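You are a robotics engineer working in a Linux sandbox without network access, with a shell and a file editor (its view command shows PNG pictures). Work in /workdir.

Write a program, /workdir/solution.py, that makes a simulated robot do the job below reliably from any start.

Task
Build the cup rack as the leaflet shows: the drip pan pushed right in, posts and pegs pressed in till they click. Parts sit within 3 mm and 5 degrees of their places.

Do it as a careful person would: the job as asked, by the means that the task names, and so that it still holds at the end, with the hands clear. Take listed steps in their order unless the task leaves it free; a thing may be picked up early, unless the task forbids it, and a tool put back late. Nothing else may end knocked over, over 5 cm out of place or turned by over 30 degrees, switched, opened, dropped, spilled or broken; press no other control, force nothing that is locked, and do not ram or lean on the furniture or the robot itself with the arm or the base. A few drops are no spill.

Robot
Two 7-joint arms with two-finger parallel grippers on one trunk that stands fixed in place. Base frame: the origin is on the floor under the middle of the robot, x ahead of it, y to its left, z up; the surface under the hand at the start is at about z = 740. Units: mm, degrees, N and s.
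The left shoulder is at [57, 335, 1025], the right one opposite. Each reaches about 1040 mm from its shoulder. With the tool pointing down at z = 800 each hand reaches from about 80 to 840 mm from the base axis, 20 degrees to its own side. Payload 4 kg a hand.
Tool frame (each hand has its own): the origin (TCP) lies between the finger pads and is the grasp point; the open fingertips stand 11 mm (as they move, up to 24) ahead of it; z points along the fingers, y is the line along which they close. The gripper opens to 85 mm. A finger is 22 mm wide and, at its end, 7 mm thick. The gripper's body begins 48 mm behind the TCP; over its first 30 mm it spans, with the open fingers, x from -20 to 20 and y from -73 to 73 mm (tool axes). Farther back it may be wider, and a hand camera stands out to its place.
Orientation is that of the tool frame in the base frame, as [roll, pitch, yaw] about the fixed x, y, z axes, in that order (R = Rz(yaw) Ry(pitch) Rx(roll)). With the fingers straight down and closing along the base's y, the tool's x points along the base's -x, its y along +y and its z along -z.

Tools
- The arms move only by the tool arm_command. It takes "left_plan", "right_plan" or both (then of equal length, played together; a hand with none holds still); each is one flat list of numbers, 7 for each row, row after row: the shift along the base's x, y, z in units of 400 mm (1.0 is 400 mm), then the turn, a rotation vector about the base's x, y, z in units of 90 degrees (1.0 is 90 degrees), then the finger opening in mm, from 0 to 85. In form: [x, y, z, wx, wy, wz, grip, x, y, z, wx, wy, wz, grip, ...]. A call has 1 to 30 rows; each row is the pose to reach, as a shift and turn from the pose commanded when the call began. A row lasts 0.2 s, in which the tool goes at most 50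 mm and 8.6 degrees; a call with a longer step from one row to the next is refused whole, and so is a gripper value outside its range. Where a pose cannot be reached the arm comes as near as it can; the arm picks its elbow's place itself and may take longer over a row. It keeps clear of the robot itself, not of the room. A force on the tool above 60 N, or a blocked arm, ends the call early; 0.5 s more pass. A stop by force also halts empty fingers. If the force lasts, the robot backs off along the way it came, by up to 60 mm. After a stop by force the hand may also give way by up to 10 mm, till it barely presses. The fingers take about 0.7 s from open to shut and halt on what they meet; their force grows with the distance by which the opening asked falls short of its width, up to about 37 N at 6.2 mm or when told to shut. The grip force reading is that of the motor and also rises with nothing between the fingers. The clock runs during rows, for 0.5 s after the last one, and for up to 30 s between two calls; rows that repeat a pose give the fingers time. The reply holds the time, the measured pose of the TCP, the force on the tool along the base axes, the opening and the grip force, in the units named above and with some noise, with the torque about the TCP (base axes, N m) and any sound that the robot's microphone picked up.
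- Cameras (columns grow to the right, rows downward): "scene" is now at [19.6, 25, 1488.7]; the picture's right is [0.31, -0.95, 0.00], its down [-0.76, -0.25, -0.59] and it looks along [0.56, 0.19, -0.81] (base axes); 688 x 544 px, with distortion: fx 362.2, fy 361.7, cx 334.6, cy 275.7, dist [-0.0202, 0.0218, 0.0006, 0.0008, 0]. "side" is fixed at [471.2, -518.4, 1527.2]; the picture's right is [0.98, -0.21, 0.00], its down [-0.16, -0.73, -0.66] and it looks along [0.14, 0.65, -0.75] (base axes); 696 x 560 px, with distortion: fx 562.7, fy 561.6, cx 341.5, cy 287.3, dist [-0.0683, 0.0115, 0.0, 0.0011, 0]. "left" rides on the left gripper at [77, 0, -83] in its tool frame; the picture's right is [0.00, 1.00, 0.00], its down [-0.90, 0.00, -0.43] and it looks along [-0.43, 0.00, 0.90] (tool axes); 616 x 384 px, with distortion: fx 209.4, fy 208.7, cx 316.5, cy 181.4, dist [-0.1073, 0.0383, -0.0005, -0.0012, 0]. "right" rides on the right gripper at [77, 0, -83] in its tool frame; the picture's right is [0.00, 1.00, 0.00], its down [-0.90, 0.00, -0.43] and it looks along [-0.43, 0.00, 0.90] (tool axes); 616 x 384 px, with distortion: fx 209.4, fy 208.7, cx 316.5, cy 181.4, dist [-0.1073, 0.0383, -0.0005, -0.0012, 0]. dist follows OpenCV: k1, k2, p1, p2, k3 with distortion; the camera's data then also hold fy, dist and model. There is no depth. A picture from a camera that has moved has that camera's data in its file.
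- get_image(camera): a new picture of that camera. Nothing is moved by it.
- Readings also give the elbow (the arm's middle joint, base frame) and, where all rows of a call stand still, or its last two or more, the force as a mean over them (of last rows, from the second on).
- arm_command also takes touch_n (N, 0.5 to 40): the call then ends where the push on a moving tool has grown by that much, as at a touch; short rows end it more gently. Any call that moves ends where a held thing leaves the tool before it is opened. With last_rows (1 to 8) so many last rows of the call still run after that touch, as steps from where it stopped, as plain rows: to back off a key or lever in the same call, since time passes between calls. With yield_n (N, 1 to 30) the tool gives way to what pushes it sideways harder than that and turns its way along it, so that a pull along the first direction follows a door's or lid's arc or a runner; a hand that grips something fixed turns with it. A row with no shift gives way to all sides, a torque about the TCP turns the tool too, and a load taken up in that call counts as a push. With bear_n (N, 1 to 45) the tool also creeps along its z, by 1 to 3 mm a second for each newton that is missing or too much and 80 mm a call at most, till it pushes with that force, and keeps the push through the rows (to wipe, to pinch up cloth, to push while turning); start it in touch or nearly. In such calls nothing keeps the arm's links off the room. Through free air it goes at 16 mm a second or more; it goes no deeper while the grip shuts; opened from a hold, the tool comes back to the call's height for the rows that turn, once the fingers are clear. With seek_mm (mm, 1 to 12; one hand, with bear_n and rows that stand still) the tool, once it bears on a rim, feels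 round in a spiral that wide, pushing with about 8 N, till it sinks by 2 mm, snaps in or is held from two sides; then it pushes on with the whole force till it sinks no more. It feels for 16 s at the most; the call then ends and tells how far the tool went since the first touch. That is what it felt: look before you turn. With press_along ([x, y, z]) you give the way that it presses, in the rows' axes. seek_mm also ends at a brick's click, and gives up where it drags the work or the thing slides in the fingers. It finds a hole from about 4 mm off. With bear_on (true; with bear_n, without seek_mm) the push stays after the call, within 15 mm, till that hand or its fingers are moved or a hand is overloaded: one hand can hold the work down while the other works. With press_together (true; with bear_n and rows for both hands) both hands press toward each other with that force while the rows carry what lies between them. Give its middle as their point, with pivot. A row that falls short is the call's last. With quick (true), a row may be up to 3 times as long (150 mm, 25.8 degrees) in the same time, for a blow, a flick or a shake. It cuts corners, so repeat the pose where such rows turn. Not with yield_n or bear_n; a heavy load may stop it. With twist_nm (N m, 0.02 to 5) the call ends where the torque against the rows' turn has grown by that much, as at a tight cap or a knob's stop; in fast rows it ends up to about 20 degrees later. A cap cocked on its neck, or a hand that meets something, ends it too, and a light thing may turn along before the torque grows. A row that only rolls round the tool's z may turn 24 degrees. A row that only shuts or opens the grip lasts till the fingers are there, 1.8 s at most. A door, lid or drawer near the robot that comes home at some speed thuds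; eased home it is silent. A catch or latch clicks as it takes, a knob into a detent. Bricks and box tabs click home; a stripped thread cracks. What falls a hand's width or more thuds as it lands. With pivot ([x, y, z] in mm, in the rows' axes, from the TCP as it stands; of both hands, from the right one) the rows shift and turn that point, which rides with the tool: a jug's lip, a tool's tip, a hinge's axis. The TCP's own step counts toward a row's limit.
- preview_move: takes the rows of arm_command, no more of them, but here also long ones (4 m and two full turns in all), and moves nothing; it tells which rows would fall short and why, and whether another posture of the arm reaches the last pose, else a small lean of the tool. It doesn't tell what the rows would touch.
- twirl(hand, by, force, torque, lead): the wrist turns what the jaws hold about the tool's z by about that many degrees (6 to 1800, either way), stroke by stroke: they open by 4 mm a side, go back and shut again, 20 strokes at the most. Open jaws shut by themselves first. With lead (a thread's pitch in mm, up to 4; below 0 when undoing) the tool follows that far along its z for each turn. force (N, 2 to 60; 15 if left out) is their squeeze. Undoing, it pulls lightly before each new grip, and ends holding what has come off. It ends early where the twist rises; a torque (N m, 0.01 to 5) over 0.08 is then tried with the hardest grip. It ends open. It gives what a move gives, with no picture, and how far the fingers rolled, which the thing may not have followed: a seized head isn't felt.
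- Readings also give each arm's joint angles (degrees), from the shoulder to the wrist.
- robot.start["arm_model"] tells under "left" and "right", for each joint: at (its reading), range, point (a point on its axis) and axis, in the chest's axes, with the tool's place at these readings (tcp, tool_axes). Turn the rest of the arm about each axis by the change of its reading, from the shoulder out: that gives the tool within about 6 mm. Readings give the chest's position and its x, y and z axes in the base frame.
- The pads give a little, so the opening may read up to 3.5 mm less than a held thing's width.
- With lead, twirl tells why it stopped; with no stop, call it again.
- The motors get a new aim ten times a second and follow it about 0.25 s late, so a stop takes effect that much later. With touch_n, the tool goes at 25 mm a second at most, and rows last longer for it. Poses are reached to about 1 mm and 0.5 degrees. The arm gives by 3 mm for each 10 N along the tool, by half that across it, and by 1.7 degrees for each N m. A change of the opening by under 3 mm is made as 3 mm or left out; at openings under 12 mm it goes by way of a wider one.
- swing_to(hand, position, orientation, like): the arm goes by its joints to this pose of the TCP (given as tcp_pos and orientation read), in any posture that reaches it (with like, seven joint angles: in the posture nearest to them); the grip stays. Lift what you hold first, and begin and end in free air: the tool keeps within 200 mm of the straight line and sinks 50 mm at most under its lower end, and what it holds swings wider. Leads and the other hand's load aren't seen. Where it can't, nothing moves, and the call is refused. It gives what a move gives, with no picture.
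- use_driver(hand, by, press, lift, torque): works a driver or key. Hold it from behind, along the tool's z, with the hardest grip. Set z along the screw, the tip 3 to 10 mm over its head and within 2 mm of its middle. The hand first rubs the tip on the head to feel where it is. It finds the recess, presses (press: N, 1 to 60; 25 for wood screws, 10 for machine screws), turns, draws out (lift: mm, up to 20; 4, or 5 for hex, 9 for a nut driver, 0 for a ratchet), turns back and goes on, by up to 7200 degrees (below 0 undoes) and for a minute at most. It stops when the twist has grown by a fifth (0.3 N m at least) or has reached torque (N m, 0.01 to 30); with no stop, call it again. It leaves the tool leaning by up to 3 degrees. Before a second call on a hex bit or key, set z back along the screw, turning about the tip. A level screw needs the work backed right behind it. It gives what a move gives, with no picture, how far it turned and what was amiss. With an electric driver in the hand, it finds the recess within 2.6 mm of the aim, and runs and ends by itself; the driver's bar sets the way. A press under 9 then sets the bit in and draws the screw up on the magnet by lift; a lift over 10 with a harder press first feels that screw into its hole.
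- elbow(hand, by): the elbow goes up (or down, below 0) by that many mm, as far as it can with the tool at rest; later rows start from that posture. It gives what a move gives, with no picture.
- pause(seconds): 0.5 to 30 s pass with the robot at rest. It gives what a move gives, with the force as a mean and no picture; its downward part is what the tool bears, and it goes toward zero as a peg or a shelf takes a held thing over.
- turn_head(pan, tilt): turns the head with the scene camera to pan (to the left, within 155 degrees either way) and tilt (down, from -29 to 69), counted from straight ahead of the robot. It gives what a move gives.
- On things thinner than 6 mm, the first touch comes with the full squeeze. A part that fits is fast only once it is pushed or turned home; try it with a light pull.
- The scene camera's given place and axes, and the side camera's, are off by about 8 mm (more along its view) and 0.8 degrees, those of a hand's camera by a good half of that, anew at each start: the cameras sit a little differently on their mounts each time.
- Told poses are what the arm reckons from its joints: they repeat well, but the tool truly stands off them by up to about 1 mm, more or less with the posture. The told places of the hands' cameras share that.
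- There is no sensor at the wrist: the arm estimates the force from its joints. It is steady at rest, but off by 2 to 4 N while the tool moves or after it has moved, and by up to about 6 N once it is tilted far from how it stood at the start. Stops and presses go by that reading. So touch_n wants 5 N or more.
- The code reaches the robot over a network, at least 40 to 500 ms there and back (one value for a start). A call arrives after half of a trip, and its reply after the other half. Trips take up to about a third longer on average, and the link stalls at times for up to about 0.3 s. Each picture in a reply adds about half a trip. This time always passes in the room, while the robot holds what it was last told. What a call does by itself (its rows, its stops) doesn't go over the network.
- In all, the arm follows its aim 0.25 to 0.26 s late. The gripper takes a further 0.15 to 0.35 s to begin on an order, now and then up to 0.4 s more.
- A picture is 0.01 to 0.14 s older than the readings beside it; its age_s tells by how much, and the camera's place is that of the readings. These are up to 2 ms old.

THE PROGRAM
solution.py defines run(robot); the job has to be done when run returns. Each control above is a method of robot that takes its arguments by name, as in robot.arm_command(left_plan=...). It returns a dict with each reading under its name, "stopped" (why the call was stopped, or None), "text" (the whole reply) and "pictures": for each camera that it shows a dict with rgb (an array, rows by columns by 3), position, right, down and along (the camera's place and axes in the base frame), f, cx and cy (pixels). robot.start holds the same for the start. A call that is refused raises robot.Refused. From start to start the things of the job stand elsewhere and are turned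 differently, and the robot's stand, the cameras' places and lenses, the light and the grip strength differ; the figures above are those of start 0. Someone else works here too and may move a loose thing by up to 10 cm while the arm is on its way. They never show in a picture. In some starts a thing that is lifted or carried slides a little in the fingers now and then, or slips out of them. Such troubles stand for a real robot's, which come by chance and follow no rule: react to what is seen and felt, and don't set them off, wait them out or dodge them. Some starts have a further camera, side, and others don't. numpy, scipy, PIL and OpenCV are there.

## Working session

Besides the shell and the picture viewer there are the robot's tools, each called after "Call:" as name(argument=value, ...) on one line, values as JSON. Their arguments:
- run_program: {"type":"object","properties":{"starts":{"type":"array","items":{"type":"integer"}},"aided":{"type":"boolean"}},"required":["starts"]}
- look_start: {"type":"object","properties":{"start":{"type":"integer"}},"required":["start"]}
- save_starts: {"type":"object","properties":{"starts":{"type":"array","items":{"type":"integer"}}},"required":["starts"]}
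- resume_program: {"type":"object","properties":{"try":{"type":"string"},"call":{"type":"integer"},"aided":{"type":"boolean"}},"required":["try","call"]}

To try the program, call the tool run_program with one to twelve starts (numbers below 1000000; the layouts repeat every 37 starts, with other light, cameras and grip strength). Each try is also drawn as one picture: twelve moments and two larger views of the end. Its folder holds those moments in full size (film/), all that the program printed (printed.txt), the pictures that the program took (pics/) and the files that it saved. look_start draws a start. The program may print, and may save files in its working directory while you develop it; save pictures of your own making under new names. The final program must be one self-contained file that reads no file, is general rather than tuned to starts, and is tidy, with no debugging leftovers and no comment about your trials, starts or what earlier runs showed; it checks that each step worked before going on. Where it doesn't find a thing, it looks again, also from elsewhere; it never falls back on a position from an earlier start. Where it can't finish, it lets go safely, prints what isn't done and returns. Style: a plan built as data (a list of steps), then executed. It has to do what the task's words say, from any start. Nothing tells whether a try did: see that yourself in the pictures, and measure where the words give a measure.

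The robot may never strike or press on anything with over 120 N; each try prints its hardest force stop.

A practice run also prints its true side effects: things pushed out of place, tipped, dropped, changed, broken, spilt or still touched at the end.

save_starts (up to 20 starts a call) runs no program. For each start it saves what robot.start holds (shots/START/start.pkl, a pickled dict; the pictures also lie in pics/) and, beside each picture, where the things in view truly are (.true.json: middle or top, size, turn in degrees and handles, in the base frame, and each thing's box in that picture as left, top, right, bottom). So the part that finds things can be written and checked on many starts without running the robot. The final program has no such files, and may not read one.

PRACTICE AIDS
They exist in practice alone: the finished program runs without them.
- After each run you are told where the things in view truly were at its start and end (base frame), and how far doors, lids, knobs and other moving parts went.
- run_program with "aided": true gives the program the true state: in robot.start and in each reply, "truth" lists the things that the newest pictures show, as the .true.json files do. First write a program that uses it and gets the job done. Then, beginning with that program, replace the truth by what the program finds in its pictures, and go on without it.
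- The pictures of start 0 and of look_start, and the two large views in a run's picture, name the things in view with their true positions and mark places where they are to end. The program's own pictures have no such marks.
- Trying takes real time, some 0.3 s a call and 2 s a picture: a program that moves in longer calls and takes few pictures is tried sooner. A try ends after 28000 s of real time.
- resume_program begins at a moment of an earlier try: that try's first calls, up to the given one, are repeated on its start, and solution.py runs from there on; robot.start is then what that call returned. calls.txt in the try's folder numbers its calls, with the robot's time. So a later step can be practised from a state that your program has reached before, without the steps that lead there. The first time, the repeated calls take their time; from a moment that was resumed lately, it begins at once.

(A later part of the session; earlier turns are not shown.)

```bash
cd /workdir && cat src/f_search.py src/f_strays.py
```

```text
# ----------------------------------------------------------------------------
# Finding things on the table by colour and shape
# ----------------------------------------------------------------------------

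CELL, LAYER = 4.0, 8.0
GRID_CORNER, GRID_SIZE = np.array([120.0, -720.0]), (240, 400)


def ramp(value, low, high):
    return np.clip((value - low) / (high - low), 0, 1)


def chroma(view):
    tone = cv2.GaussianBlur(view.tone, (0, 0), 0.6) + 3
    return np.log(tone[..., [0, 2]] / tone[..., 1:2])


def wood_chroma(views):
    """The table's colour as this camera shows it: the commonest warm one."""
    c = np.vstack([chroma(view)[:170:3, ::3].reshape(-1, 2) for view in views])
    c = c[c[:, 0] - c[:, 1] > 0.3]
    mode = np.median(c, axis=0)
    for _ in range(8):
        mode = c[np.linalg.norm(c - mode, axis=1) < 0.1].mean(axis=0)
    return mode


def colours(view):
    """How grey, green and wooden each pixel is."""
    if view.colours is None:
        c = chroma(view) - view.arm.wood
        green = ramp(-c.sum(axis=2), 0.25, 0.5)
        grey = ramp(c[..., 1] - c[..., 0], 0.3, 0.5) * (1 - green)
        wood = (1 - green - grey) * (1 - ramp(c[..., 0], 0.15, 0.25))
        view.colours = np.dstack([grey, green, wood]).astype(np.float32)
    return view.colours


def colour_match(kind, T, views, others):
    """How well the pictures show a green part's colour where it should be (at most 1)."""
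    if kind.colour != GREEN:
        return 1.0
    shown = [np.ones(5)]
    for view in views:
        points = apply(T, kind.model.core)
        u, v = view.project(points[view.shows(points, [(m, U, 1.0) for m, U in others])]).round().astype(int).T
        shown.append(colours(view)[v, u, GREEN])
    return min(1.0, 0.15 + np.concatenate(shown).mean())


def colour_maps(view):
    """Grey, green and wood in the undistorted picture, times a weight, and that weight."""
    maps = cv2.undistort(np.pad(colours(view), ((0, 0), (0, 0), (0, 1)), constant_values=1), view.lens, view.dist)
    u, v = np.meshgrid(np.arange(2, view.size[0], 4), np.arange(2, view.size[1], 4))
    rays = np.c_[u.ravel(), v.ravel(), np.ones(u.size)] @ np.linalg.inv(view.lens).T
    ends = apply(inv(view.tool) @ view.camera, 300 * rays)
    hand = fingers_model(view.opening).hides(apply(inv(view.tool), view.eye), ends, 3.0)
    weight = ramp(-unit(rays) @ view.camera[2, :3], 0.3, 0.9) * ~hand
    weight = cv2.erode(weight.reshape(u.shape).astype(np.float32), np.ones((3, 3)))
    return maps * cv2.resize(weight, tuple(view.size))[..., None]


def colour_space(views, layers):
    """For each cell over the table, the share of the pictures that show each colour through it."""
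    sums = np.zeros((layers, *GRID_SIZE, 4), np.float32)
    for view in views:
        maps, to_camera = colour_maps(view), inv(view.camera)
        for k in range(layers):
            origin = apply(to_camera, [*GRID_CORNER, TABLE + LAYER * k])
            H = view.lens @ np.c_[CELL * to_camera[:3, 1], CELL * to_camera[:3, 0], origin]
            sums[k] += cv2.warpPerspective(maps, H, GRID_SIZE[::-1], flags=cv2.WARP_INVERSE_MAP | cv2.INTER_LINEAR)
    return np.moveaxis(sums[..., :3] / (sums[..., 3:] + 0.05), 3, 0)


def footprint(model, T, margin=0.0):
    """The cells of the table that lie under a model, or within margin of those."""
    cells = (apply(T, model.corners)[:, :2] - GRID_CORNER) / CELL
    mask = np.ones(GRID_SIZE, np.uint8)
    cv2.fillConvexPoly(mask, cv2.convexHull(cells[:, ::-1].round().astype(np.int32)), 0)
    return cv2.distanceTransform(mask, cv2.DIST_L2, 5) <= margin / CELL


class Template:
    """Points in and round a model that rests on the table: the first show its colour, the others not.

    span: after how many degrees of turn it looks the same.
    """

    def __init__(self, model, rest, colour, span):
        self.rest, self.colour, self.span = rest, colour, span
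        corners = apply(rest, model.corners)
        self.radius = np.linalg.norm(corners[:, :2], axis=1).max()
        points = np.random.default_rng(0).uniform(corners.min(axis=0) - 12, corners.max(axis=0) + 12, (40000, 3))
        points[:, 2] = np.maximum(0, (points[:, 2] / LAYER).round()) * LAYER
        depth = model.depth(apply(inv(rest), points))

        def covered(points):
            """From how many of eight sides the model shows at each point."""
            eyes = [np.array([230 * np.cos(a), 230 * np.sin(a), 500]) for a in np.radians(range(0, 360, 45))]
            return sum(model.hides(apply(inv(rest), eye), apply(inv(rest), eye + (points - eye) * 501
                                                                / (500 - points[:, 2:])), 0.5) for eye in eyes)

        inner, outer = points[depth > -0.5][:600], points[(depth < -5) & (depth > -10)][:1500]
        rim = covered(inner + [3, 3, 0]) + covered(inner - [3, 3, 0]) < 16
        self.inner = np.vstack([inner[rim][:150], inner[-50:]])
        self.outer = outer[covered(outer) <= 5][:200]

    def search(self, space, allowed, count):
        """The best few places as (score, pose), with the model's origin over an allowed cell."""
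        pad = int(self.radius / CELL) + 6
        if self.colour == GREY_SPOT:
            own = np.array([cv2.morphologyEx(layer, cv2.MORPH_TOPHAT, np.ones((6, 6))) for layer in space[GREY]])
        else:
            own = space[self.colour] ** 3
        own, bare = (np.pad((100 * share).astype(np.int16), ((0, 0), (pad, pad), (pad, pad)))
                     for share in (own, 1 - (1 - space[WOOD]) ** 3))
        peaks = []
        for yaw in np.linspace(0, self.span, int(np.ceil(self.span / np.clip(500 / self.radius, 4, 12))), False):
            score = allowed.astype(np.float32)
            for points, shown, power in ((self.inner, own, 1), (self.outer, bare, 1.4)):
                total = np.zeros(GRID_SIZE, np.int16)
                for i, j, k in (apply(at(yaw=yaw), points) / [CELL, CELL, LAYER] + [pad, pad, 0]).round().astype(int):
                    total += shown[k, i:i + GRID_SIZE[0], j:j + GRID_SIZE[1]]
                score *= (total.astype(np.float32) / (100 * len(points))) ** power
            top = (score == cv2.dilate(score, np.ones((7, 7)))) & (score > 0.05)
            peaks += [(float(score[i, j]), *(GRID_CORNER + CELL * np.array([i, j])), yaw) for i, j in np.argwhere(top)]
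        best = []
        for peak in sorted(peaks, reverse=True):
            if all(np.hypot(peak[1] - b[1], peak[2] - b[2]) > 16
                   or abs(wrap((peak[3] - b[3]) * 360 / self.span)) * self.span / 360 > 45 for b in best):
                best.append(peak)
                if len(best) == count:
                    break
        return [(score, at(x, y, TABLE, yaw) @ self.rest) for score, x, y, yaw in best]


def table_top(space):
    """The cells that the table covers, whatever stands on them."""
    wood = cv2.morphologyEx((space[WOOD, 0] > 0.7).astype(np.uint8), cv2.MORPH_OPEN, np.ones((5, 5)))
    _, labels, stats, _ = cv2.connectedComponentsWithStats(wood)
    cells = np.argwhere((labels > 0) & (stats[labels, cv2.CC_STAT_AREA] > 150))
    return cv2.fillConvexPoly(np.zeros(GRID_SIZE, np.uint8), cv2.convexHull(cells[:, ::-1].astype(np.int32)), 1) > 0


def calibrate(views, things, reaches):
    """Finds how each hand's camera sits on its mount, from (model, pose) of things on the table."""
    arms = list({view.arm: 0 for view in views})
    pairs = [(view, k) for k, (model, T) in enumerate(things) for arm in arms
             for view in best_views([view for view in views if view.arm is arm], model, T, 7)]

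    def mount_error(x, arm):
        i = 6 * arms.index(arm)
        return arm.mount_error @ pose(x[i:i + 3], x[i + 3:i + 6])

    def scene(x):
        errors = {arm: mount_error(x, arm) for arm in arms}
        poses = [shifted(turned(T, (0, 0, yaw)), (dx, dy, 0))
                 for (_, T), (dx, dy, yaw) in zip(things, x[6 * len(arms):].reshape(-1, 3))]
        return [(view, view.told @ errors[view.arm], things[k][0], poses[k]) for view, k in pairs]

    x = adjust(scene, [4, 4, 4, 0.5, 0.5, 0.5] * len(arms) + [8, 8, 5] * len(things), reaches)[0]
    for arm in arms:
        arm.mount_error = mount_error(x, arm)
    for view in views:
        view.camera = view.told @ view.arm.mount_error


def best_views(views, model, T, count):
    """The pictures in which a model shows largest and least hidden."""
    points, worth = apply(T, model.corners[::3]), []
    for view in views:
        worth.append(view.shows(points, []).mean() ** 2 * 350 / np.linalg.norm(points - view.eye, axis=1).mean())
    return [views[k] for k in np.argsort(worth)[::-1][:count] if worth[k] > 0.2]

# ----------------------------------------------------------------------------
# Finding a part that has fallen and may lie in any way, on anything
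# ----------------------------------------------------------------------------

VOXEL = 3.0
PAIRS = np.triu_indices(3)


def products(directions):
    """Six numbers for each direction; the dot product of two such is their squared cosine."""
    return directions[..., PAIRS[0]] * directions[..., PAIRS[1]] * np.where(PAIRS[0] == PAIRS[1], 1, 2 ** 0.5)


def unexplained(view, things, top, colour):
    """What a picture shows that the known things don't account for.

    For each pixel: how much speaks for a further part of this colour, the way its edge runs, and a
    count of one. Also how far each pixel sees.
    """
    u, v = np.meshgrid(*[np.arange(0.5, n, 2) for n in view.size])
    flat = cv2.undistortPoints(np.c_[u.ravel(), v.ravel()][:, None], view.lens, view.dist)[:, 0]
    ends = apply(view.camera, 800 * unit(np.c_[flat, np.ones(len(flat))]))
    shares = np.clip((view.eye[2] - TABLE) / np.maximum(view.eye[2] - ends[:, 2], 1e-3), 0, 1)
    expected = ~top[cell_of(view.eye + shares[:, None] * (ends - view.eye))]
    hand = fingers_model(view.opening).hides(apply(inv(view.tool), view.eye), apply(inv(view.tool), ends), 2.0)
    new_edge = np.ones(view.size[::-1], np.float32)
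    for thing in things:
        model, T = thing.kind.model, thing.pose
        met = model.hits(apply(inv(T), view.eye), apply(inv(T), ends))
        expected = np.where(met < shares, thing.kind.colour is not None and (thing.kind.colour == GREEN) == (colour == GREEN), expected)
        shares = np.minimum(shares, met)
        points, tangents = view.edge_points(model, T, solids(t for t in things if t is not thing))
        dashes = view.project(apply(T, points[:, None] + [[-2], [2]] * tangents[:, None]))
        cv2.polylines(new_edge, list(dashes.round().astype(np.int32)), False, 0, 3)

    def full(values):
        return cv2.resize(values.reshape(*u.shape, -1).astype(np.float32), tuple(view.size))

    own = colours(view)[..., GREEN if colour == GREEN else GREY]
    speaks = own * (1 - cv2.dilate(full(expected), np.ones((5, 5)))) - (1 - own) * (0.08 if colour == GREY_SPOT else 1)
    tone = np.log(view.tone + 25)
    slopes = np.stack([cv2.Sobel(tone, -1, *d) / 8 for d in ((1, 0), (0, 1))], axis=-1)
    slope = np.take_along_axis(slopes, (slopes ** 2).sum(axis=3).argmax(axis=2)[..., None, None], 2)[:, :, 0]
    strength = (slope ** 2).sum(axis=2) / ((slope ** 2).sum(axis=2) + EDGE_CONTRAST ** 2) * new_edge
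    across = unit(np.dstack([slope, -(slope * full(flat)).sum(axis=2)])) @ view.camera[:3, :3].T
    along = np.cross(across, unit(full(ends) - view.eye))
    edges = cv2.GaussianBlur((strength[..., None] * (products(along) - products(across))).astype(np.float32), (0, 0), 1.3)
    return np.dstack([speaks, edges, np.ones_like(own)]), full(np.where(hand, 0, 800 * shares))


def ranking(scores, places):
    """The order of many guesses: the best first, but no one place takes up all the front ranks."""
    cells = (places / 40).round() @ [1, 1e2, 1e4]
    order = np.lexsort((-scores, cells))
    rivals = np.arange(len(order)) - np.searchsorted(cells[order], cells[order])
    return order[np.argsort(0.02 * rivals - scores[order])]


class Traces:
    """The unexplained colours and edges of several pictures, gathered in the space round a spot."""

    def __init__(self, kind, spot, views, things, top, clutter):
        reach = 100 + kind.model.radius
        self.kind, self.corner = kind, np.r_[spot[:2] - reach, TABLE - 2 * VOXEL]
        self.shape = (np.array([2 * reach, 2 * reach, 260]) / VOXEL).astype(int)
        self.voxels = (self.corner + VOXEL * np.indices(self.shape).reshape(3, -1).T).astype(np.float32)
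        sums = np.zeros((len(self.voxels), 8), np.float32)
        for view in views:
            maps, sight = unexplained(view, things, top, kind.colour)
            local = apply(inv(view.camera), self.voxels)
            uv = view.pixels(local)
            shown = np.flatnonzero(view.inside(uv) & (local[:, 2] > 15))
            u, v = uv[shown].round().astype(int).T
            in_front = np.linalg.norm(local[shown], axis=1) < sight[v, u] + 3
            sums[shown[in_front]] += maps[v[in_front], u[in_front]]
        self.colour, self.edges = sums[:, 0] / (sums[:, 7] + 1.5), sums[:, 1:7] / (sums[:, 7:] + 1.5)
        floor = TABLE - 1 + cv2.dilate(np.where(clutter > 0, clutter + 12, clutter), np.ones((3, 3)))
        barred = self.voxels[:, 2] < floor[cell_of(self.voxels)]
        barred |= np.pad(np.zeros(self.shape - 2, bool), 1, constant_values=True).ravel()
        self.colour[barred], self.edges[barred] = -1, 0
        self.support = np.zeros(GRID_SIZE)      # about how high the part could lie on other things
        for thing in things:
            if thing.kind is not POST:
                around, corners = footprint(thing.kind.model, thing.pose, 25), apply(thing.pose, thing.kind.model.corners)
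                self.support[around] = np.maximum(self.support[around], corners[:, 2].max() - TABLE)
        outlines = [kind.model.outline(1000 * at(yaw=a)[:3, 0]) for a in (0, 45, 90, 135)]
        points, tangents = (np.vstack(column) for column in zip(*outlines))
        picked = CHANCE.permutation(len(points))[:110]
        self.points, self.tangents, self.core = points[picked], tangents[picked], kind.model.core[:50]

    def scores(self, turns, middles):
        """How well the part accounts for the traces, for each of many turns and places of its middle."""
        if len(turns) > 3000:
            return np.concatenate(list(map(self.scores, np.array_split(turns, 10), np.array_split(middles, 10))))

        def index(points):
            moved = (points - self.kind.model.middle) @ turns.transpose(0, 2, 1) + middles[:, None]
            cells = ((moved - self.corner) / VOXEL + 0.5).astype(int)
            return np.ravel_multi_index(np.moveaxis(cells, 2, 0), self.shape, mode="clip")

        edges = (self.edges[index(self.points)] * products(self.tangents @ turns.transpose(0, 2, 1))).sum(axis=2)
        aloft = middles[:, 2] - TABLE - self.support[cell_of(middles)] - self.kind.model.radius
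        return 2.5 * edges.mean(axis=1) + self.colour[index(self.core)].mean(axis=1) - np.maximum(0, aloft) / 50

    def climb(self, turns, middles, count):
        """Lets the best of many guesses climb at random. Gives the best poses that differ."""
        model, scores = self.kind.model, self.scores(turns, middles)
        for stride, climbers in zip(np.geomspace(9, 1, 24), np.geomspace(600, 100, 24).astype(int)):
            best = ranking(scores, middles)[:climbers].repeat(16)
            strides = stride * CHANCE.uniform(0.2, 1, (len(best), 1)) * CHANCE.normal(size=(len(best), 6))
            strides[::16] = 0
            turns = Rotation.from_rotvec(strides[:, :3] * 1.5 / model.radius).as_matrix() @ turns[best]
            middles = middles[best] + strides[:, 3:]
            scores = self.scores(turns, middles)
            best = scores.reshape(-1, 16).argmax(axis=1) + 16 * np.arange(climbers)
            turns, middles, scores = turns[best], middles[best], scores[best]
        poses = []
        for k in ranking(scores, middles):
            T = pose(middles[k] - turns[k] @ model.middle)
            T[:3, :3] = turns[k]
            if len(poses) < count and all(np.dot(gap(T @ twin, U), (1, 0.5)) > 14
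                                          for twin in self.kind.twins for U in poses):
                poses.append(T)
        return poses

    def guesses(self, last, tries=30000):
        """Poses that account for the traces: the part has fallen straight from its last pose, or has tumbled."""
        model = self.kind.model
        strays = CHANCE.uniform(0, 1, (tries, 1)) * CHANCE.normal(size=(tries, 6))
        middles = apply(last, model.middle) + 30 * strays[:, 3:]
        middles[:, 2] = CHANCE.uniform(TABLE, middles[:, 2].clip(TABLE))
        poses = self.climb(Rotation.from_rotvec(0.25 * strays[:, :3]).as_matrix() @ last[:3, :3], middles, 5)
        promise = np.maximum(0, self.colour + 2 * np.linalg.norm(self.edges, axis=1)).astype(float) ** 4 + 1e-9
        turns = Rotation.random(tries, CHANCE).as_matrix()
        offsets = turns @ CHANCE.choice(self.core - model.middle, tries)[..., None]
        return poses + self.climb(turns, CHANCE.choice(self.voxels, tries, p=promise / promise.sum()) - offsets[..., 0], 9)

    def score(self, T):
        return self.scores(T[None, :3, :3], apply(T, self.kind.model.middle)[None])[0]


def fit_stray(kind, last, spot, views, things, top, clutter):
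    """The best fit for a part that lies somehow near a spot, or None."""
    others, best = solids(things), None
    traces = Traces(kind, spot, best_views(views, HOLDER.model, at(*spot, TABLE + 20), 10), things, top, clutter)
    for guess in traces.guesses(last):
        for T in [guess] + [guess @ mixup for mixup in kind.mixups]:
            seen = best_views(views, kind.model, T, 5)
            if not seen:
                continue
            fit = Fit([(kind.model, T)], seen, T @ pose(kind.model.middle), [4, 4, 4, 5, 5, 5], (5, 4, 3, 2, 2), others)
            fit.score *= colour_match(kind, fit.pose, seen, others) * ramp(traces.score(fit.pose), 0.05, 0.35)
            skin = apply(fit.pose, kind.model.skin)
            depths = np.max([TABLE - skin[:, 2]] + [model.depth(apply(inv(U), skin)) for model, U in others], axis=0)
            if depths.max() > -4 and (depths > 2.5).mean() < 0.25 and (best is None or fit.beats(best)):
                best = fit
    note("stray", kind.name, best and best.score, best and traces.score(best.pose), best and apply(best.pose, kind.model.middle), best and best.pose[2, :3])
    return best
```

```bash
cd /workdir && cat src/g_bench.py
```

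```text
# ----------------------------------------------------------------------------
# What stands where
# ----------------------------------------------------------------------------

KIT = {TIER: 1, BASE: 1, COMB: 1, PAN: 1, HOLDER: 1, BAR: 2, POST_BLOCK: 1, DIVIDER: 1, PEG: 3, POST: 4}
BLOCKS = POST_BLOCK, DIVIDER_BLOCK
SURE, LIKELY = 0.62, 0.48       # shares of a model's edges that must be found
TOLERANCE = 3.0, 5.0            # how far (mm, degrees) a part may sit off its seat
SNUG = 2.3, 4.5                 # and how far it may be seen off it when it has just been put in


class Thing:
    """A part, or a block that holds parts. It moves with its host, if it has one."""

    def __init__(self, kind, T, host=None):
        self.kind, self.pose, self.host = kind, T, host
        self.step, self.seat = None, None           # the step that it was put in for, and its place in the host
        self.home, self.pushes = False, 0           # whether it sits in that place; how often it was pushed on
        self.way_out = np.array([0, 0, 36.0])       # the shift that frees it from a host, in its own frame
        self.failures = collections.Counter()       # added costs of the holds that have failed on it

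    @property
    def on_its_way(self):
        return self.step is not None and not self.home

    @property
    def lift(self):
        """The shift that frees it."""
        return self.pose[:3, :3] @ self.way_out if self.host else np.array([0, 0, 22.0])

    @property
    def root(self):
        return self.host.root if self.host else self

    def misfit(self, T):
        """How far its middle is off its seat (host's axes) at this pose, and by what angle it is turned."""
        middle, seated = self.kind.model.middle, inv(self.host.pose) @ T
        return apply(seated, middle) - apply(self.seat, middle), gap(seated, self.seat)[1]


def solids(things):
    return [(thing.kind.model, thing.pose) for thing in things]


def level_frame(T):
    return pose(T[:3, 3])


def cell_of(points):
    cells = ((points[..., :2] - GRID_CORNER) / CELL).round().astype(int)
    return tuple(np.moveaxis(np.clip(cells, 0, np.array(GRID_SIZE) - 1), -1, 0))


def fit_resting(kind, members, views, others=(), slack=0.03, trust=1.0):
    """Fits things that rest on the table as one. The first is of this kind; it is taken to have been
    mixed up if that fits better by more than trust."""
    T = members[0][1]
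    best = None
    for mixup in [np.eye(4)] + (list(kind.mixups) if trust < 1 else []):
        swap = T @ mixup @ inv(T)
        if mixup[2, 2] < 0:         # end for end: a lying rod is turned on the table
            if T[2, 2] > 0.5:
                continue
            swap = turned(np.eye(4), (0, 0, 180), apply(T, mixup[:3, 3] / 2))
        frame = level_frame(swap @ T @ pose(kind.model.middle))
        fit = Fit([(m, swap @ U) for m, U in members], views, frame, [5, 5, slack, 0.01, 0.01, 5], (6, 4, 2, 2), others)
        fit.motion = frame @ at(*fit.change[:2], 0, fit.change[5]) @ inv(frame) @ swap
        fit.pose = fit.motion @ T
        fit.score *= colour_match(kind, fit.pose, views, [(m, fit.motion @ U) for m, U in members[1:]] + list(others))
        if best is None or fit.beats(best, trust):
            best = fit
    return best


def sheets(cells):
    """Those of the cells that belong to something as large as a leaflet."""
    cells = cv2.morphologyEx(cells.astype(np.uint8), cv2.MORPH_CLOSE, np.ones((3, 3)))
    cells = cv2.morphologyEx(cells, cv2.MORPH_OPEN, np.ones((33, 61)), borderValue=0)
    return cv2.dilate(cells, np.ones((5, 5))) > 0


class Bench:
    """The table with the things on it."""

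    def __init__(self):
        self.things = []
        self.missing = []                                   # things that are no longer where they were
        self.haunts = []                                    # all that have ever stayed missing for a whole look
        self.searches = 0                                   # how often in a row something was not found
        self.top = np.ones(GRID_SIZE, bool)
        self.clutter = np.full(GRID_SIZE, 400, np.float32)  # heights of all that is not of the kit

    def all(self, kind):
        return [thing for thing in self.things if thing.kind is kind]

    def group(self, thing):
        """The thing's root, and everything that moves with it."""
        return self.riders(thing.root)

    def riders(self, thing):
        """The thing, and everything that sits in it."""
        return [thing] + [rider for t in self.things if t.host is thing for rider in self.riders(t)]

    def shift(self, thing, motion):
        for rider in self.riders(thing):
            rider.pose = motion @ rider.pose

    def forget(self, thing):
        """Has a thing looked for anew."""
        self.things.remove(thing)
        self.missing.append(thing)

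    def near(self, point, skip=()):
        return solids(t for t in self.things if t not in skip and norm((t.pose[:3, 3] - point)[:2]) < 330)

    @staticmethod
    def unpack(kind, T):
        """The things that belong together when one of this kind is found at T."""
        thing = Thing(kind, T)
        if kind is POST_BLOCK:
            return [thing] + [Thing(POST, T @ at(x, y, 4), thing) for x, y in POST_HOLES]
        if kind is DIVIDER and T[2, 2] > 0.9:
            thing.host = Thing(DIVIDER_BLOCK, T @ at(z=-4))
            return [thing, thing.host]
        return [thing]

    def find(self, kind, views, space, members=None, rough=False, depth=14):
        """The best fit for one more thing of this kind that rests on the table, or None."""
        allowed = self.top.copy()
        for thing in self.things:
            if thing.kind not in BLOCKS:
                allowed &= ~footprint(thing.kind.model, thing.pose)
        members = members or (lambda T: solids(self.unpack(kind, T)))

        def tried(T, trust):
            seen = best_views(views, kind.model, T, 1 if rough else 4)
            return seen and fit_resting(kind, members(T), seen, self.near(T[:3, 3]), 6 if rough else 0.03, trust)

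        guesses = [guess for template in kind.templates for guess in template.search(space, allowed, depth)]
        best = None
        for rank, (_, T) in enumerate(sorted(guesses, key=lambda guess: -guess[0])):
            fit = tried(T, 1)
            if fit and fit.score > 0.36:
                fit = tried(fit.pose, 0)
            if fit and fit.score > (best.score if best else LIKELY + 0.08 * (rank > 30)) and not self.taken(kind, fit.pose):
                best = fit
                if best.score > SURE:
                    break
        return best

    def taken(self, kind, T):
        """Whether a known part is in the place that this one would fill."""
        return any((thing.kind.model.depth(apply(inv(thing.pose) @ T, kind.model.core)) > 0).mean() > 0.08
                   for thing in self.things if thing.kind not in BLOCKS)

    def lacking(self):
        return [kind for kind, count in KIT.items() if len(self.all(kind)) < count]

    def take_stock(self, views, space, wanted=KIT, rough=False, spot=None):
        """Looks for the kit's things that are not known yet; harder, if the pictures are close ones of a spot."""
        for kind in wanted:
            lost = [thing for thing in self.missing if thing.kind is kind]
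            while kind in self.lacking():
                fit = self.find(kind, views, space, rough=rough, depth=14 if spot is None else 30 if lost else 250)
                found = fit and self.unpack(kind, fit.pose)
                unmoved = fit and any(norm(apply(t.pose, kind.model.middle) - fit.middle) < 4 for t in lost)
                if lost and not (unmoved or fit and fit.score > SURE + 0.06):
                    if spot is None:
                        break
                    near = [thing for thing in self.things if norm(thing.pose[:2, 3] - spot) < 420]
                    stray = fit_stray(kind, lost[-1].pose, spot, views, near, self.top, self.clutter)
                    enough = max(0.33, LIKELY - 0.04 * self.searches)
                    if stray and stray.score > enough and (not fit or stray.beats(fit, 0.04)):
                        found = [Thing(kind, kind.upright(stray.pose))]
                if not found:
                    break
                self.things += found
                note("found", kind.name, fit and fit.score, found[0].pose[:3, 3], yaw_of(found[0].pose), found[0].pose[2, :3])

    def measure(self, thing, views, others=(), favour=0.0):
        """Fits a thing that sits in a host. One that is not home yet may be anywhere on its way in."""
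        starts, spread = [thing.pose], [0.4, 0.4, 0.04, 0.4, 0.4, 0.4]
        if thing.on_its_way:
            way, (play, swivel) = np.array(thing.step.way), thing.step.play
            starts = [thing.host.pose @ pose(out * unit(way)) @ thing.seat for out in np.arange(0, norm(way), 6)]
            spread = [*np.where(way, 2, [play, play, 0.3]), swivel, swivel, swivel]
        others = self.near(thing.pose[:3, 3], self.riders(thing)) + list(others)
        fits = [Fit([(thing.kind.model, T)], views, T @ pose(thing.kind.model.middle), spread, (4, 3, 2, 2), others)
                for T in starts]
        fits[0].score += 0.03
        for fit in fits:
            fit.score *= colour_match(thing.kind, fit.pose, views, others)
        best = max(fits, key=lambda fit: fit.score + favour * (fit is fits[0]))
        note("  measure", thing.kind.name, best.score, fits.index(best), best.change)
        return best

    def inspect(self, thing, views):
        """Checks whether a part that has been put in is home. The last verdict stands unless it is clearly wrong."""
        seen = best_views(views, thing.kind.model, thing.pose, 5)
        others = self.near(thing.pose[:3, 3], [thing])
        if sum(len(view.edge_points(thing.kind.model, thing.pose, others)[0]) for view in seen) > 160:
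            was_home, thing.home = thing.home, False
            fit = self.measure(thing, seen, favour=0.06 * was_home)
            miss, tilt = thing.misfit(fit.pose)
            most, least_score = (TOLERANCE, 0.4) if was_home else (SNUG, SURE)
            thing.home = fit.score > least_score and norm(miss) < most[0] and tilt < most[1]
            note("inspect", thing.kind.name, fit.score, norm(miss), tilt, thing.home)
            if thing.home and not was_home:
                self.shift(thing, fit.pose @ inv(thing.pose))

    def follow_up(self, root, views, space):
        """Checks that a thing on the table, with all that sits in it, is still there; if not, it is missing."""
        group = self.group(root)
        steady = [thing for thing in group if not thing.on_its_way]
        members, seen = solids(steady), best_views(views, root.kind.model, root.pose, 4)
        fit = seen and fit_resting(root.kind, members, seen, self.near(root.pose[:3, 3], steady))
        note("check", root.kind.name, fit and fit.score, fit and fit.change)
        if fit and fit.score > SURE:
            self.shift(root, fit.motion)
        elif root.step or root.kind in (BASE, POST_BLOCK) and len(group) > 1:
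            self.things = [thing for thing in self.things if thing not in group]
            moved = self.find(root.kind, views, space, lambda T: [(m, T @ inv(root.pose) @ U) for m, U in members])
            self.things += group
            if moved and moved.score > (fit.score + 0.04 if fit else 0):
                turned_round = moved.pose[:3, 0] @ root.pose[:3, 0] < 0
                self.shift(root, (moved.pose @ root.kind.mixups[0] if turned_round else moved.pose) @ inv(root.pose))
            elif fit and fit.score > LIKELY:
                self.shift(root, fit.motion)
        elif root.kind.grips:
            self.forget(root)

    def update(self, views, spot=None):
        """Checks that the known things are still there, and looks for all others."""
        space = colour_space(views, 36)
        self.top = table_top(space)
        for root in [thing for thing in self.things if not thing.host]:
            self.follow_up(root, views, space)
        for thing in self.things:
            if spot is None and thing.host and thing.step and not thing.step.clicks:
                self.inspect(thing, views)
        doubtful = [thing for thing in self.things + self.missing if thing.host and not thing.home]
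        self.things, self.missing = ([t for t in things if t not in doubtful] for things in (self.things, self.missing))
        for thing in doubtful:
            seen = best_views(views, thing.kind.model, thing.pose, 4)
            fit = thing.kind in self.lacking() and thing.host in self.things and seen and self.measure(thing, seen)
            if fit and fit.score > LIKELY:
                thing.pose = fit.pose
                self.things.append(thing)
            else:
                self.missing.append(thing)
        for thing in [thing for thing in self.things if thing.host and thing.host not in self.things]:
            self.forget(thing)
        self.take_stock(views, space, spot=spot)
        self.missing = [thing for thing in self.missing if thing.kind in self.lacking()]
        self.haunts += [thing for thing in self.missing if thing not in self.haunts]
        self.map_clutter(space)

    def map_clutter(self, space):
        """Whatever hides the wood from all sides and is not of the kit is taken to be in the way."""
        blocked = (space[WOOD] < 0.12) | (space.sum(axis=0) < 0.3)
        heights = np.cumprod(blocked | np.roll(blocked, -1, axis=0), axis=0).sum(axis=0) * LAYER
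        heights = cv2.morphologyEx(heights.astype(np.float32), cv2.MORPH_OPEN, np.ones((2, 2)))
        for thing in self.things:
            heights[footprint(thing.kind.model, thing.pose, 10)] = 0
        heights[np.cumsum(self.top, axis=0) == 0] = 0       # nothing stands before the table or beside it
        heights[(np.cumsum(self.top, axis=0) <= 4) | (np.cumsum(self.top[:, ::-1], axis=1)[:, ::-1] <= 4)
                & (heights < 60)] = 0
        sheet = sheets((heights > 0) & self.top)            # these hide all behind them, but lean back
        heights[sheet] = np.minimum(heights, 2.2 * CELL * np.cumsum(sheet, axis=0))[sheet]
        by_wall = self.top & ~sheet & (np.cumsum(self.top[::-1], axis=0)[::-1] < 30)
        for thing in self.things:                           # nor can the wood be seen between a part and the wall
            for behind in np.arange(0, thing.kind.model.high[2], 15):
                heights[by_wall & footprint(thing.kind.model, shifted(thing.pose, (behind, 0, 0)), 14)] = 0
        self.clutter = np.minimum(self.clutter, heights)

    def heights(self, skip=()):
        heights = self.clutter.copy()
        for thing in self.things:
            if thing not in skip:
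                for piece in thing.kind.model.pieces:
                    under = footprint(piece, thing.pose)
                    heights[under] = np.maximum(heights[under], apply(thing.pose, piece.corners)[:, 2].max() - TABLE)
        for thing in self.missing:      # it may lie on top of whatever is there
            around = footprint(thing.kind.model, thing.pose, 60)
            tall = thing.kind.model.high[2]
            heights[around] = max(tall, heights[around].max(initial=0) + min(60, tall))
        return heights

    def cloud(self, skip=()):
        """Points on everything that the hand must keep clear of."""
        rim = self.clutter - cv2.erode(self.clutter, np.ones((3, 3)))
        points = [apply(t.pose, t.kind.model.skin) for t in self.things if t not in skip]
        for drop in np.arange(0, 280, 14):
            cells = np.argwhere(rim > drop) if drop else 2 * np.argwhere(self.clutter[::2, ::2] > 0)
            points.append(np.c_[GRID_CORNER + CELL * cells, TABLE + self.clutter[tuple(cells.T)] - drop])
        return np.vstack(points)
```

```bash
cd /workdir && cat src/h_routes.py
```

```text
# ----------------------------------------------------------------------------
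# Choosing a hand, a grip and a way for each part, and a site for the rack
# ----------------------------------------------------------------------------

HOVER = at(z=-60)       # where the hand stops to look, on its way to a grip
NO_WAY = 1000.0         # the cost of what cannot be done
RELAY = 40.0            # the cost of setting a part down to take it anew
SKIM = 12.0             # how far above the bare table a load is carried
SLOPE = 2.0             # how steeply a path rises and falls
CRAMPED = 250.0         # the cost above which a part is better shoved clear first
NUDGE = 40.0            # how far it is then shoved
LINK_ROOM = 115.0       # how far the middle of the arm's links should stay above things
CLEARING = 22.0         # the cost of moving a small part out of the rack's way


def lean_of(tool):
    return np.degrees(np.arccos(np.clip(-tool[..., 2, 2], -1, 1)))


def reach_costs(arm, tools, skyline=None):
    """How awkward it is for the arm to stand at each of the tool poses, and to come and go.

    skyline: for each cell, the height that the middle of the arm's links should keep.
    """
    costs = np.full(len(tools), NO_WAY)
    wrists = tools[:, :3, 3] - arm.hand_length * tools[:, :3, 2]
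    maybe = np.linalg.norm(wrists - arm.pivots[1], axis=1) < arm.length
    if maybe.any():
        joints, ease = arm.postures(np.vstack([shifted(tools[maybe], (0, 0, 20)), tools[maybe] @ HOVER]))
        ease, lean = ease.reshape(2, -1).min(axis=0), lean_of(tools[maybe])
        costs[maybe] = np.where(ease < 0, NO_WAY, np.maximum(0, 22 - ease) ** 2 / 25 + (lean / 22) ** 2.7)
        if skyline is not None:
            shoulder, elbow, wrist = arm.forward(joints[:len(ease)])[1][:, 1:6:2].transpose(1, 0, 2)
            links = np.vstack([np.linspace(wrist, elbow, 6), np.linspace(elbow, shoulder, 4)[1:3]])
            costs[maybe] += np.maximum(0, (skyline[cell_of(links)] - links[..., 2]).max(axis=0)) ** 2 / 15
    return costs


def room_cost(tool, opening, cloud):
    """How tight it is for the hand at this pose."""
    hand = hand_model(opening)
    if apply(tool, hand.corners)[:, 2].min() < TABLE:
        return NO_WAY
    points = apply(inv(tool), cloud)
    by_tips = points[:, 2] > -20
    room = min(2 * hand.clearance(points[by_tips]), hand.clearance(points[~by_tips]))
    return min(NO_WAY, max(0, 18 - room) ** 2 / 4 + 8 * max(0, 6 - room) ** 2)


def hold_costs(arms, grips, poses, cloud):
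    """The cost of holding a part at each pose: rows by pose, columns by arm and grip."""
    tools = np.array([T @ grip.pose for T in poses for grip in grips])
    skyline = np.full(GRID_SIZE, TABLE, np.float32)
    np.maximum.at(skyline, cell_of(cloud), np.minimum(cloud[:, 2], TABLE + RACK_HEIGHT))
    skyline = cv2.dilate(skyline, np.ones((37, 37))) + LINK_ROOM
    costs = np.array([reach_costs(arm, tools, skyline) for arm in arms]).reshape(len(arms), len(poses), len(grips))
    for i, T in enumerate(poses):
        near = cloud[np.linalg.norm(cloud[:, :2] - T[:2, 3], axis=1) < 380]
        for k in np.flatnonzero(costs[:, i].min(axis=0) < NO_WAY):
            costs[:, i, k] += grips[k].cost + room_cost(T @ grips[k].pose, grips[k].opening, near)
    return np.hstack(costs)


def room_map(bench, skip):
    """For each cell, how far it is from any thing, and how far from the table's edges."""
    return [cv2.distanceTransform(np.pad(free, 1).astype(np.uint8), cv2.DIST_L2, 5)[1:-1, 1:-1] * CELL
            for free in (bench.heights(skip) == 0, bench.top)]


def plan_points(model, T=np.eye(4)):
    """Points all over the ground plan of a model."""
    points = apply(T, model.skin) * [1, 1, 0]
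    return points[np.unique((points / 10).round(), axis=0, return_index=True)[1]]


def least(field, points, places):
    """The lowest value of a map under a set of points, for each of many poses of the set."""
    return np.concatenate([field[cell_of(points @ some[:, :2, :3].transpose(0, 2, 1) + some[:, None, :2, 3])].min(axis=1)
                           for some in np.array_split(places, 36)])


def places_on_table(step, yaw_step):
    return np.array([at(x, y, TABLE, yaw) for yaw in range(0, 360, yaw_step)
                     for x in range(260, 720, step) for y in range(-260, 560, step)])


def height_over_table(thing, T):
    return apply(T, thing.kind.model.corners)[:, 2].min() - TABLE


def settled(thing, place):
    """How a part that is let go at a place comes to stand, if it doesn't topple."""
    if place[2, 2] > 0.9:
        place = turned(place, np.degrees(np.cross(place[:3, 2], (0, 0, 1))))
    return shifted(place, (0, 0, -height_over_table(thing, place)))


def shakiness(thing, place):
    """The cost of letting a part go at a place: it may rock, or topple if it has been propped up."""
    known = any(rest[2, :3] @ place[2, :3] > 0.999 for rest in thing.kind.relay_rests)
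    return gap(place, settled(thing, place))[1] + (not known) * min(120, 4 * height_over_table(thing, thing.pose))


def rest_places(bench, thing, site=None):
    """Free places within easy reach where a part can be set down, turned every way; if given, off the rack's site."""
    free, inside = room_map(bench, [thing])
    if site is not None:
        free[footprint(BASE.model, site, 80) | footprint(HOLDER.model, site @ HOLDER_SEAT, 80)
             | footprint(PAN.model, site @ pose(PAN_WAY) @ PAN_SEAT, 35)] = 0
    places, chosen, rests = places_on_table(30, 30), [], list(thing.kind.relay_rests)
    if not thing.host and all(rest[2, :3] @ thing.pose[2, :3] < 0.9 for rest in rests):
        middle = apply(thing.pose, thing.kind.model.middle)
        rests.append(shifted(thing.pose, -np.r_[middle[:2], TABLE + height_over_table(thing, thing.pose)]))
    for rest in rests:
        points = plan_points(thing.kind.model, rest)
        room = np.minimum(least(free, points, places), least(inside, points, places) - 15)
        worth = np.minimum(room, 70) - np.linalg.norm(places[:, :2, 3] - [430, 0], axis=1) / 8
        for same_yaw in np.split(np.arange(len(places)), 12):
            picked = []
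            for k in same_yaw[np.argsort(-worth[same_yaw])]:
                if room[k] > 14 and len(picked) < 3 and all(gap(places[k], P)[0] > 110 for P in picked):
                    picked.append(places[k])
            chosen += [P @ rest for P in picked]
    return chosen


def lift_needed(arm, poses, heights, margin):
    """How much higher than each pose the hand, with its load, must be to keep a margin from everything."""
    body = [(hand_model(max(arm.opening, arm.grip)), np.eye(4))] + arm.carried(np.eye(4))
    points = np.vstack([apply(T, model.skin[::2]) for model, T in body]).astype(np.float32)
    grown = cv2.dilate(heights, np.ones((2 * round(0.7 * margin / CELL) + 1,) * 2))
    floor = TABLE + np.where(grown > 0, grown + margin, min(margin, SKIM))
    return np.array([(floor[cell_of(moved)] - moved[:, 2]).max() for moved in (apply(T, points) for T in poses)])


def profile(arm, goal, poses, from_start, to_goal, heights):
    """The heights for poses between here and goal: a load goes as low as it can, an empty hand stays up."""
    low, margins = poses[:, 2, 3].copy(), np.array([2, 8, 14, 22])[np.digitize(np.minimum(from_start, to_goal), (14, 32, 56))]
    for margin in set(margins):
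        low[margins == margin] += lift_needed(arm, poses[margins == margin], heights, margin)
    for end, distance in ((arm.tool, from_start), (goal, to_goal)):
        low = np.maximum(low, end[2, 3] - (SLOPE * np.maximum(0, distance - 16) if arm.load else np.maximum(0, distance - 130)))
    return low if arm.load else np.maximum(low, poses[:, 2, 3])


def find_way(arm, goal, sweep, heights, inside):
    """The cheapest way over a grid of places, as (cost, rows of x, y and the share of the turn)."""
    ends = np.array([arm.tool[:2, 3], goal[:2, 3]])
    spots = np.vstack([ends, np.mgrid[150:950:30, -780:880:30].reshape(2, -1).T])
    apart = np.linalg.norm(spots[:, None] - ends, axis=2)
    near = apart.sum(axis=1) < norm(ends[0] - ends[1]) + 600
    spots, apart = spots[near], apart[near]
    shares = np.r_[0, 1, apart[2:, 0] / apart[2:].sum(axis=1)]
    poses = sweep(goal, shares)
    poses[:, :2, 3] = spots
    poses[:, 2, 3] = profile(arm, goal, poses, *apart.T, heights)
    toll = 1 + np.maximum(0, 8 - arm.postures(poses)[1]) ** 2 / 8
    if arm.load:
        corners = np.array([apply(T @ arm.hold, arm.load.kind.model.corners) for T in poses])
        middles = cell_of(corners.mean(axis=1))
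        toll += (corners[..., 2].min(axis=1) - TABLE) / 20 + cv2.blur(heights, (15, 15))[middles] / 5
        toll += np.maximum(0, 90 - inside[middles]) / 10
    a, b = KDTree(spots).query_pairs(70, output_type="ndarray").T
    costs = np.linalg.norm(poses[a, :3, 3] - poses[b, :3, 3], axis=1) * (toll[a] + toll[b]) / 2 + 1
    total, onward = dijkstra(coo_matrix((costs, (a, b)), (len(spots),) * 2), False, 1, True)
    chain = [0]
    while chain[-1] != 1:
        chain.append(onward[chain[-1]])
    return total[0], np.c_[spots, shares][chain]


def plan_path(arm, goal, bench):
    """Poses that lead to goal round or over everything in between, and by how much they overstrain the arm."""
    heights, inside = bench.heights(bench.riders(arm.load) if arm.load else ()), room_map(bench, ())[1]
    best = np.inf, None, None
    for sweep in (arm.level_sweep, arm.sweep):
        cost, way = find_way(arm, goal, sweep, heights, inside)
        counts = np.maximum(np.linalg.norm(np.diff(way[:, :2], axis=0), axis=1) / 12, np.abs(np.diff(way[:, 2])) * 50)
        way = np.vstack([np.linspace(a, b, int(n) + 1, False) for a, b, n in zip(way, way[1:], counts)] + [way[-1]])
        poses = sweep(goal, way[:, 2])
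        poses[:, :2, 3] = way[:, :2]
        gone = np.cumsum([0] + [max(4, norm(step)) for step in np.diff(way[:, :2], axis=0)])
        low = profile(arm, goal, poses, gone, gone[-1] - gone, heights)
        poses[:, 2, 3] = (low - SLOPE * np.maximum(0, np.abs(gone[:, None] - gone) - 20)).max(axis=1)
        strain = max(0, 3 - arm.postures(poses)[1].min())
        if cost + 500 * strain < best[0]:
            best = cost + 500 * strain, [arm.tool, *poses, goal], strain
        note("   path", cost, strain, gone[-1], poses[:, 2, 3].max())
        if strain == 0 and gone[-1] < 1.25 * gap(arm.tool, goal)[0] + 200:
            break
    return best[1:]


def way_from_under(bench, thing):
    """The sideways shift that a loose part needs, once it is raised a little, before it can go straight up."""
    points = np.vstack([apply(T, model.skin) for model, T in bench.near(thing.pose[:3, 3], [thing])] + [np.zeros(3)])

    def room(aside):
        shifts = [*np.linspace((0, 0, 12), aside + (0, 0, 12), 4), *(aside + (0, 0, up) for up in range(25, 150, 12))]
        return min(thing.kind.model.clearance(apply(inv(shifted(thing.pose, shift)), points)) for shift in shifts)

    if room(np.zeros(3)) > -3:
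        return np.zeros(3)
    return max((at(yaw=a)[:3, 0] * r for r in (0, 25, 50) for a in range(0, 360, 30)), key=lambda aside: min(5, room(aside)))


def can_carry(bench, arm, thing, grip, place):
    """Whether the arm reaches all the way, were it to carry a part by this grip."""
    arm = copy.copy(arm)
    arm.load, arm.hold, arm.opening, arm.grip = thing, grip.hold, grip.width, 0
    arm.tool = shifted(thing.pose @ grip.pose, thing.lift)
    arm.joints = arm.postures([arm.tool])[0][0]
    return plan_path(arm, shifted(place @ inv(grip.hold), (0, 0, 16)), bench)[1] < 8


Leg = collections.namedtuple("Leg", "cost thing arm grip goal place")


def plan_leg(bench, arms, thing, goals, relay=True, skip=(), firm=False, spare=False):
    """The first leg of the easiest way to bring a part to one of the goals.

    A goal is a list of poses that the part passes through; a grip that is not firm stops after the
    second and leaves the rest to another. The leg ends at a goal (its number), or at a place where
    the part is set down to be taken by another grip or hand. With spare, the spare grips are tried too.
    """
    grips, cloud = thing.kind.grips, bench.cloud([*bench.riders(thing), *skip])
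    if spare:
        costs = hold_costs(arms, thing.kind.spare_grips, [thing.pose], cloud).reshape(len(arms), -1).min(axis=0)
        grips = grips + [thing.kind.spare_grips[k] for k in np.argsort(costs)[:60] if costs[k] < NO_WAY]
    take = hold_costs(arms, grips, [thing.pose], cloud)[0] + [thing.failures[arm, g] for arm in arms for g in grips]
    finish = hold_costs(arms, grips, [T for goal in goals for T in goal], cloud).reshape(len(goals), -1, len(take))
    regrip = NO_WAY if firm else 2 * RELAY * (finish.shape[1] > 2)
    finish = np.where([g.firm for g in grips] * len(arms), finish.max(axis=1), finish[:, :2].max(axis=1) + regrip)
    finish[:, [g not in thing.kind.grips for g in grips] * len(arms)] = NO_WAY
    onward, places = finish, []
    if relay and (take + finish).min() > RELAY:
        places = rest_places(bench, thing)
    if places:
        rest = hold_costs(arms, grips, places, cloud) + [[shakiness(thing, place)] for place in places]
        for _ in range(2):
            onward = np.vstack([finish, rest + RELAY + (rest + onward.min(axis=0)).min(axis=1, keepdims=True)])
    total, ends = take + onward, [goal[0] for goal in goals] + places
    for _ in range(12):
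        end, hold = np.unravel_index(total.argmin(), total.shape)
        arm, grip = arms[hold // len(grips)], grips[hold % len(grips)]
        if total[end, hold] >= NO_WAY or firm or can_carry(bench, arm, thing, grip, ends[end]):
            break
        total[:, hold] += 2 * RELAY
    if end < len(goals):
        return Leg(total[end, hold], thing, arm, grip, end, None)
    return Leg(total[end, hold], thing, arm, grip, None, ends[end])


def plan_nudge(bench, arms, thing):
    """A stroke of the shut fingers that shoves a hemmed-in part to where it can be gripped, or None."""
    model, loose = thing.kind.model, [thing] + [t for t in bench.all(thing.kind) if not t.host]
    every, others, fixed = (cloud[np.linalg.norm(cloud[:, :2] - thing.pose[:2, 3], axis=1) < 300]
                            for cloud in (bench.cloud(skip) for skip in ((), [thing], loose)))
    skin = apply(thing.pose, model.skin)
    best, least_cost = None, hold_costs(arms, thing.kind.grips, [thing.pose], others).min() - 100
    for angle in CHANCE.uniform(0, 15) + np.arange(0, 360, 15):
        way = at(yaw=angle)[:3, 0]
        places = [shifted(thing.pose, share * NUDGE * way) for share in (0, 0.3, 0.6, 1)]
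        rooms = [model.clearance(apply(inv(T), fixed)) for T in places]
        after = hold_costs(arms, thing.kind.grips, places[-1:], others).min() + CHANCE.uniform(0, 40)
        if min(rooms) < min(0, rooms[0]) - 2.5 or after > least_cost:
            continue
        for point in CHANCE.choice(skin, 40):
            ahead = skin[np.linalg.norm(np.cross(skin - point, way)[:, 2:], axis=1) < 6]
            point = point + way * ((ahead - point) @ way).min()
            tip = max(TABLE + 3, ahead[:, 2].min() + 2) if ahead[:, 2].max() > TABLE + 7 else TABLE + 0.5
            touch = at(*point[:2], tip + tip_reach(0), angle + 90 * CHANCE.integers(4)) @ DOWN
            stroke = np.array([shifted(touch, by * way) for by in (-18, 0, NUDGE - 9)])
            room = room_cost(stroke[0], 0, every) + max(room_cost(T, 0, fixed) for T in stroke)
            for arm in arms:
                cost = after + room / 3 + reach_costs(arm, stroke).max() if room < 400 else NO_WAY
                if cost < least_cost:
                    best, least_cost = (arm, stroke[0], stroke[-1]), cost
    return best


def small_parts(bench):
    return [thing for thing in bench.things if thing.kind in (PEG, BAR) and not thing.host]


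def crowding(points, sites):
    """The cost of a small part at these points, for a rack at each site: by the rack, or in the pan's lane."""
    points = ((points - sites[:, None, :3, 3]) @ sites[:, :3, :3])[..., :2]
    rack, lane = (np.linalg.norm(np.maximum(0, np.abs(points - middle) - half), axis=2).min(axis=1)
                  for middle, half in (((13, 0), (133, 70)), ((0, -145), (87, 70))))
    return np.maximum(0, 85 - rack) ** 2 / 40 + np.maximum(0, 32 - lane) ** 2 / 10


def rack_sites(bench, arms, count=6):
    """The best places for the base as (cost, pose): free, with room for the pan, and within reach."""
    base = bench.all(BASE)[0]
    places = np.vstack([places_on_table(20, 10), base.pose[None]])
    free, inside = room_map(bench, bench.group(base) + small_parts(bench))
    body = np.vstack([plan_points(BASE.model), plan_points(HOLDER.model, HOLDER_SEAT)])
    lane = plan_points(PAN.model, pose(PAN_WAY) @ PAN_SEAT)
    tab = (pose(PAN_WAY) @ PAN_SEAT @ at(y=-67))[None, :3, 3]

    def reach(arm, points):
        distance = np.linalg.norm(points @ places[:, :2, :3].transpose(0, 2, 1) + places[:, None, :2, 3]
                                  - arm.pivots[1, :2], axis=2)
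        return (np.maximum(0, np.maximum(distance - 660, 320 - distance)).max(axis=1) / 20) ** 2

    edge = least(inside, body[::3], places)
    cost = np.where(edge < 25, NO_WAY, np.maximum(0, 100 - edge) ** 2 / 160)
    cost += np.maximum(0, 30 - least(inside, lane[::5], places)) / 3
    for points, wanted in ((body, 32), (lane, 24)):
        room = least(free, points, places)
        cost += np.where(room < 10, NO_WAY, np.maximum(0, wanted - room) ** 2 / 15)
    for thing in small_parts(bench):
        cost += np.minimum(CLEARING, crowding(apply(thing.pose, thing.kind.model.corners[::4]), places))
    cost += np.maximum(0, 260 - (places @ np.r_[tab[0], 1])[:, 0]) ** 2 / 200
    corners = np.c_[CORNERS, [0] * 4]
    for kind, points in ((PAN, tab), (HOLDER, HOLDER_SEAT[None, :3, 3]), (POST, corners), (TIER, np.zeros((1, 3)))):
        for thing in bench.all(kind)[:1]:
            nearest = min(arms, key=lambda arm: norm(thing.pose[:2, 3] - arm.pivots[1, :2]))
            cost += reach(nearest, points)
    cost[:-1] += 10
    best = []
    for k in np.argsort(cost)[:400]:
        if cost[k] < NO_WAY and len(best) < count and all(np.dot(gap(places[k], P), (1, 2)) > 50 for _, P in best):
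            best.append((cost[k], places[k]))
    return best
```

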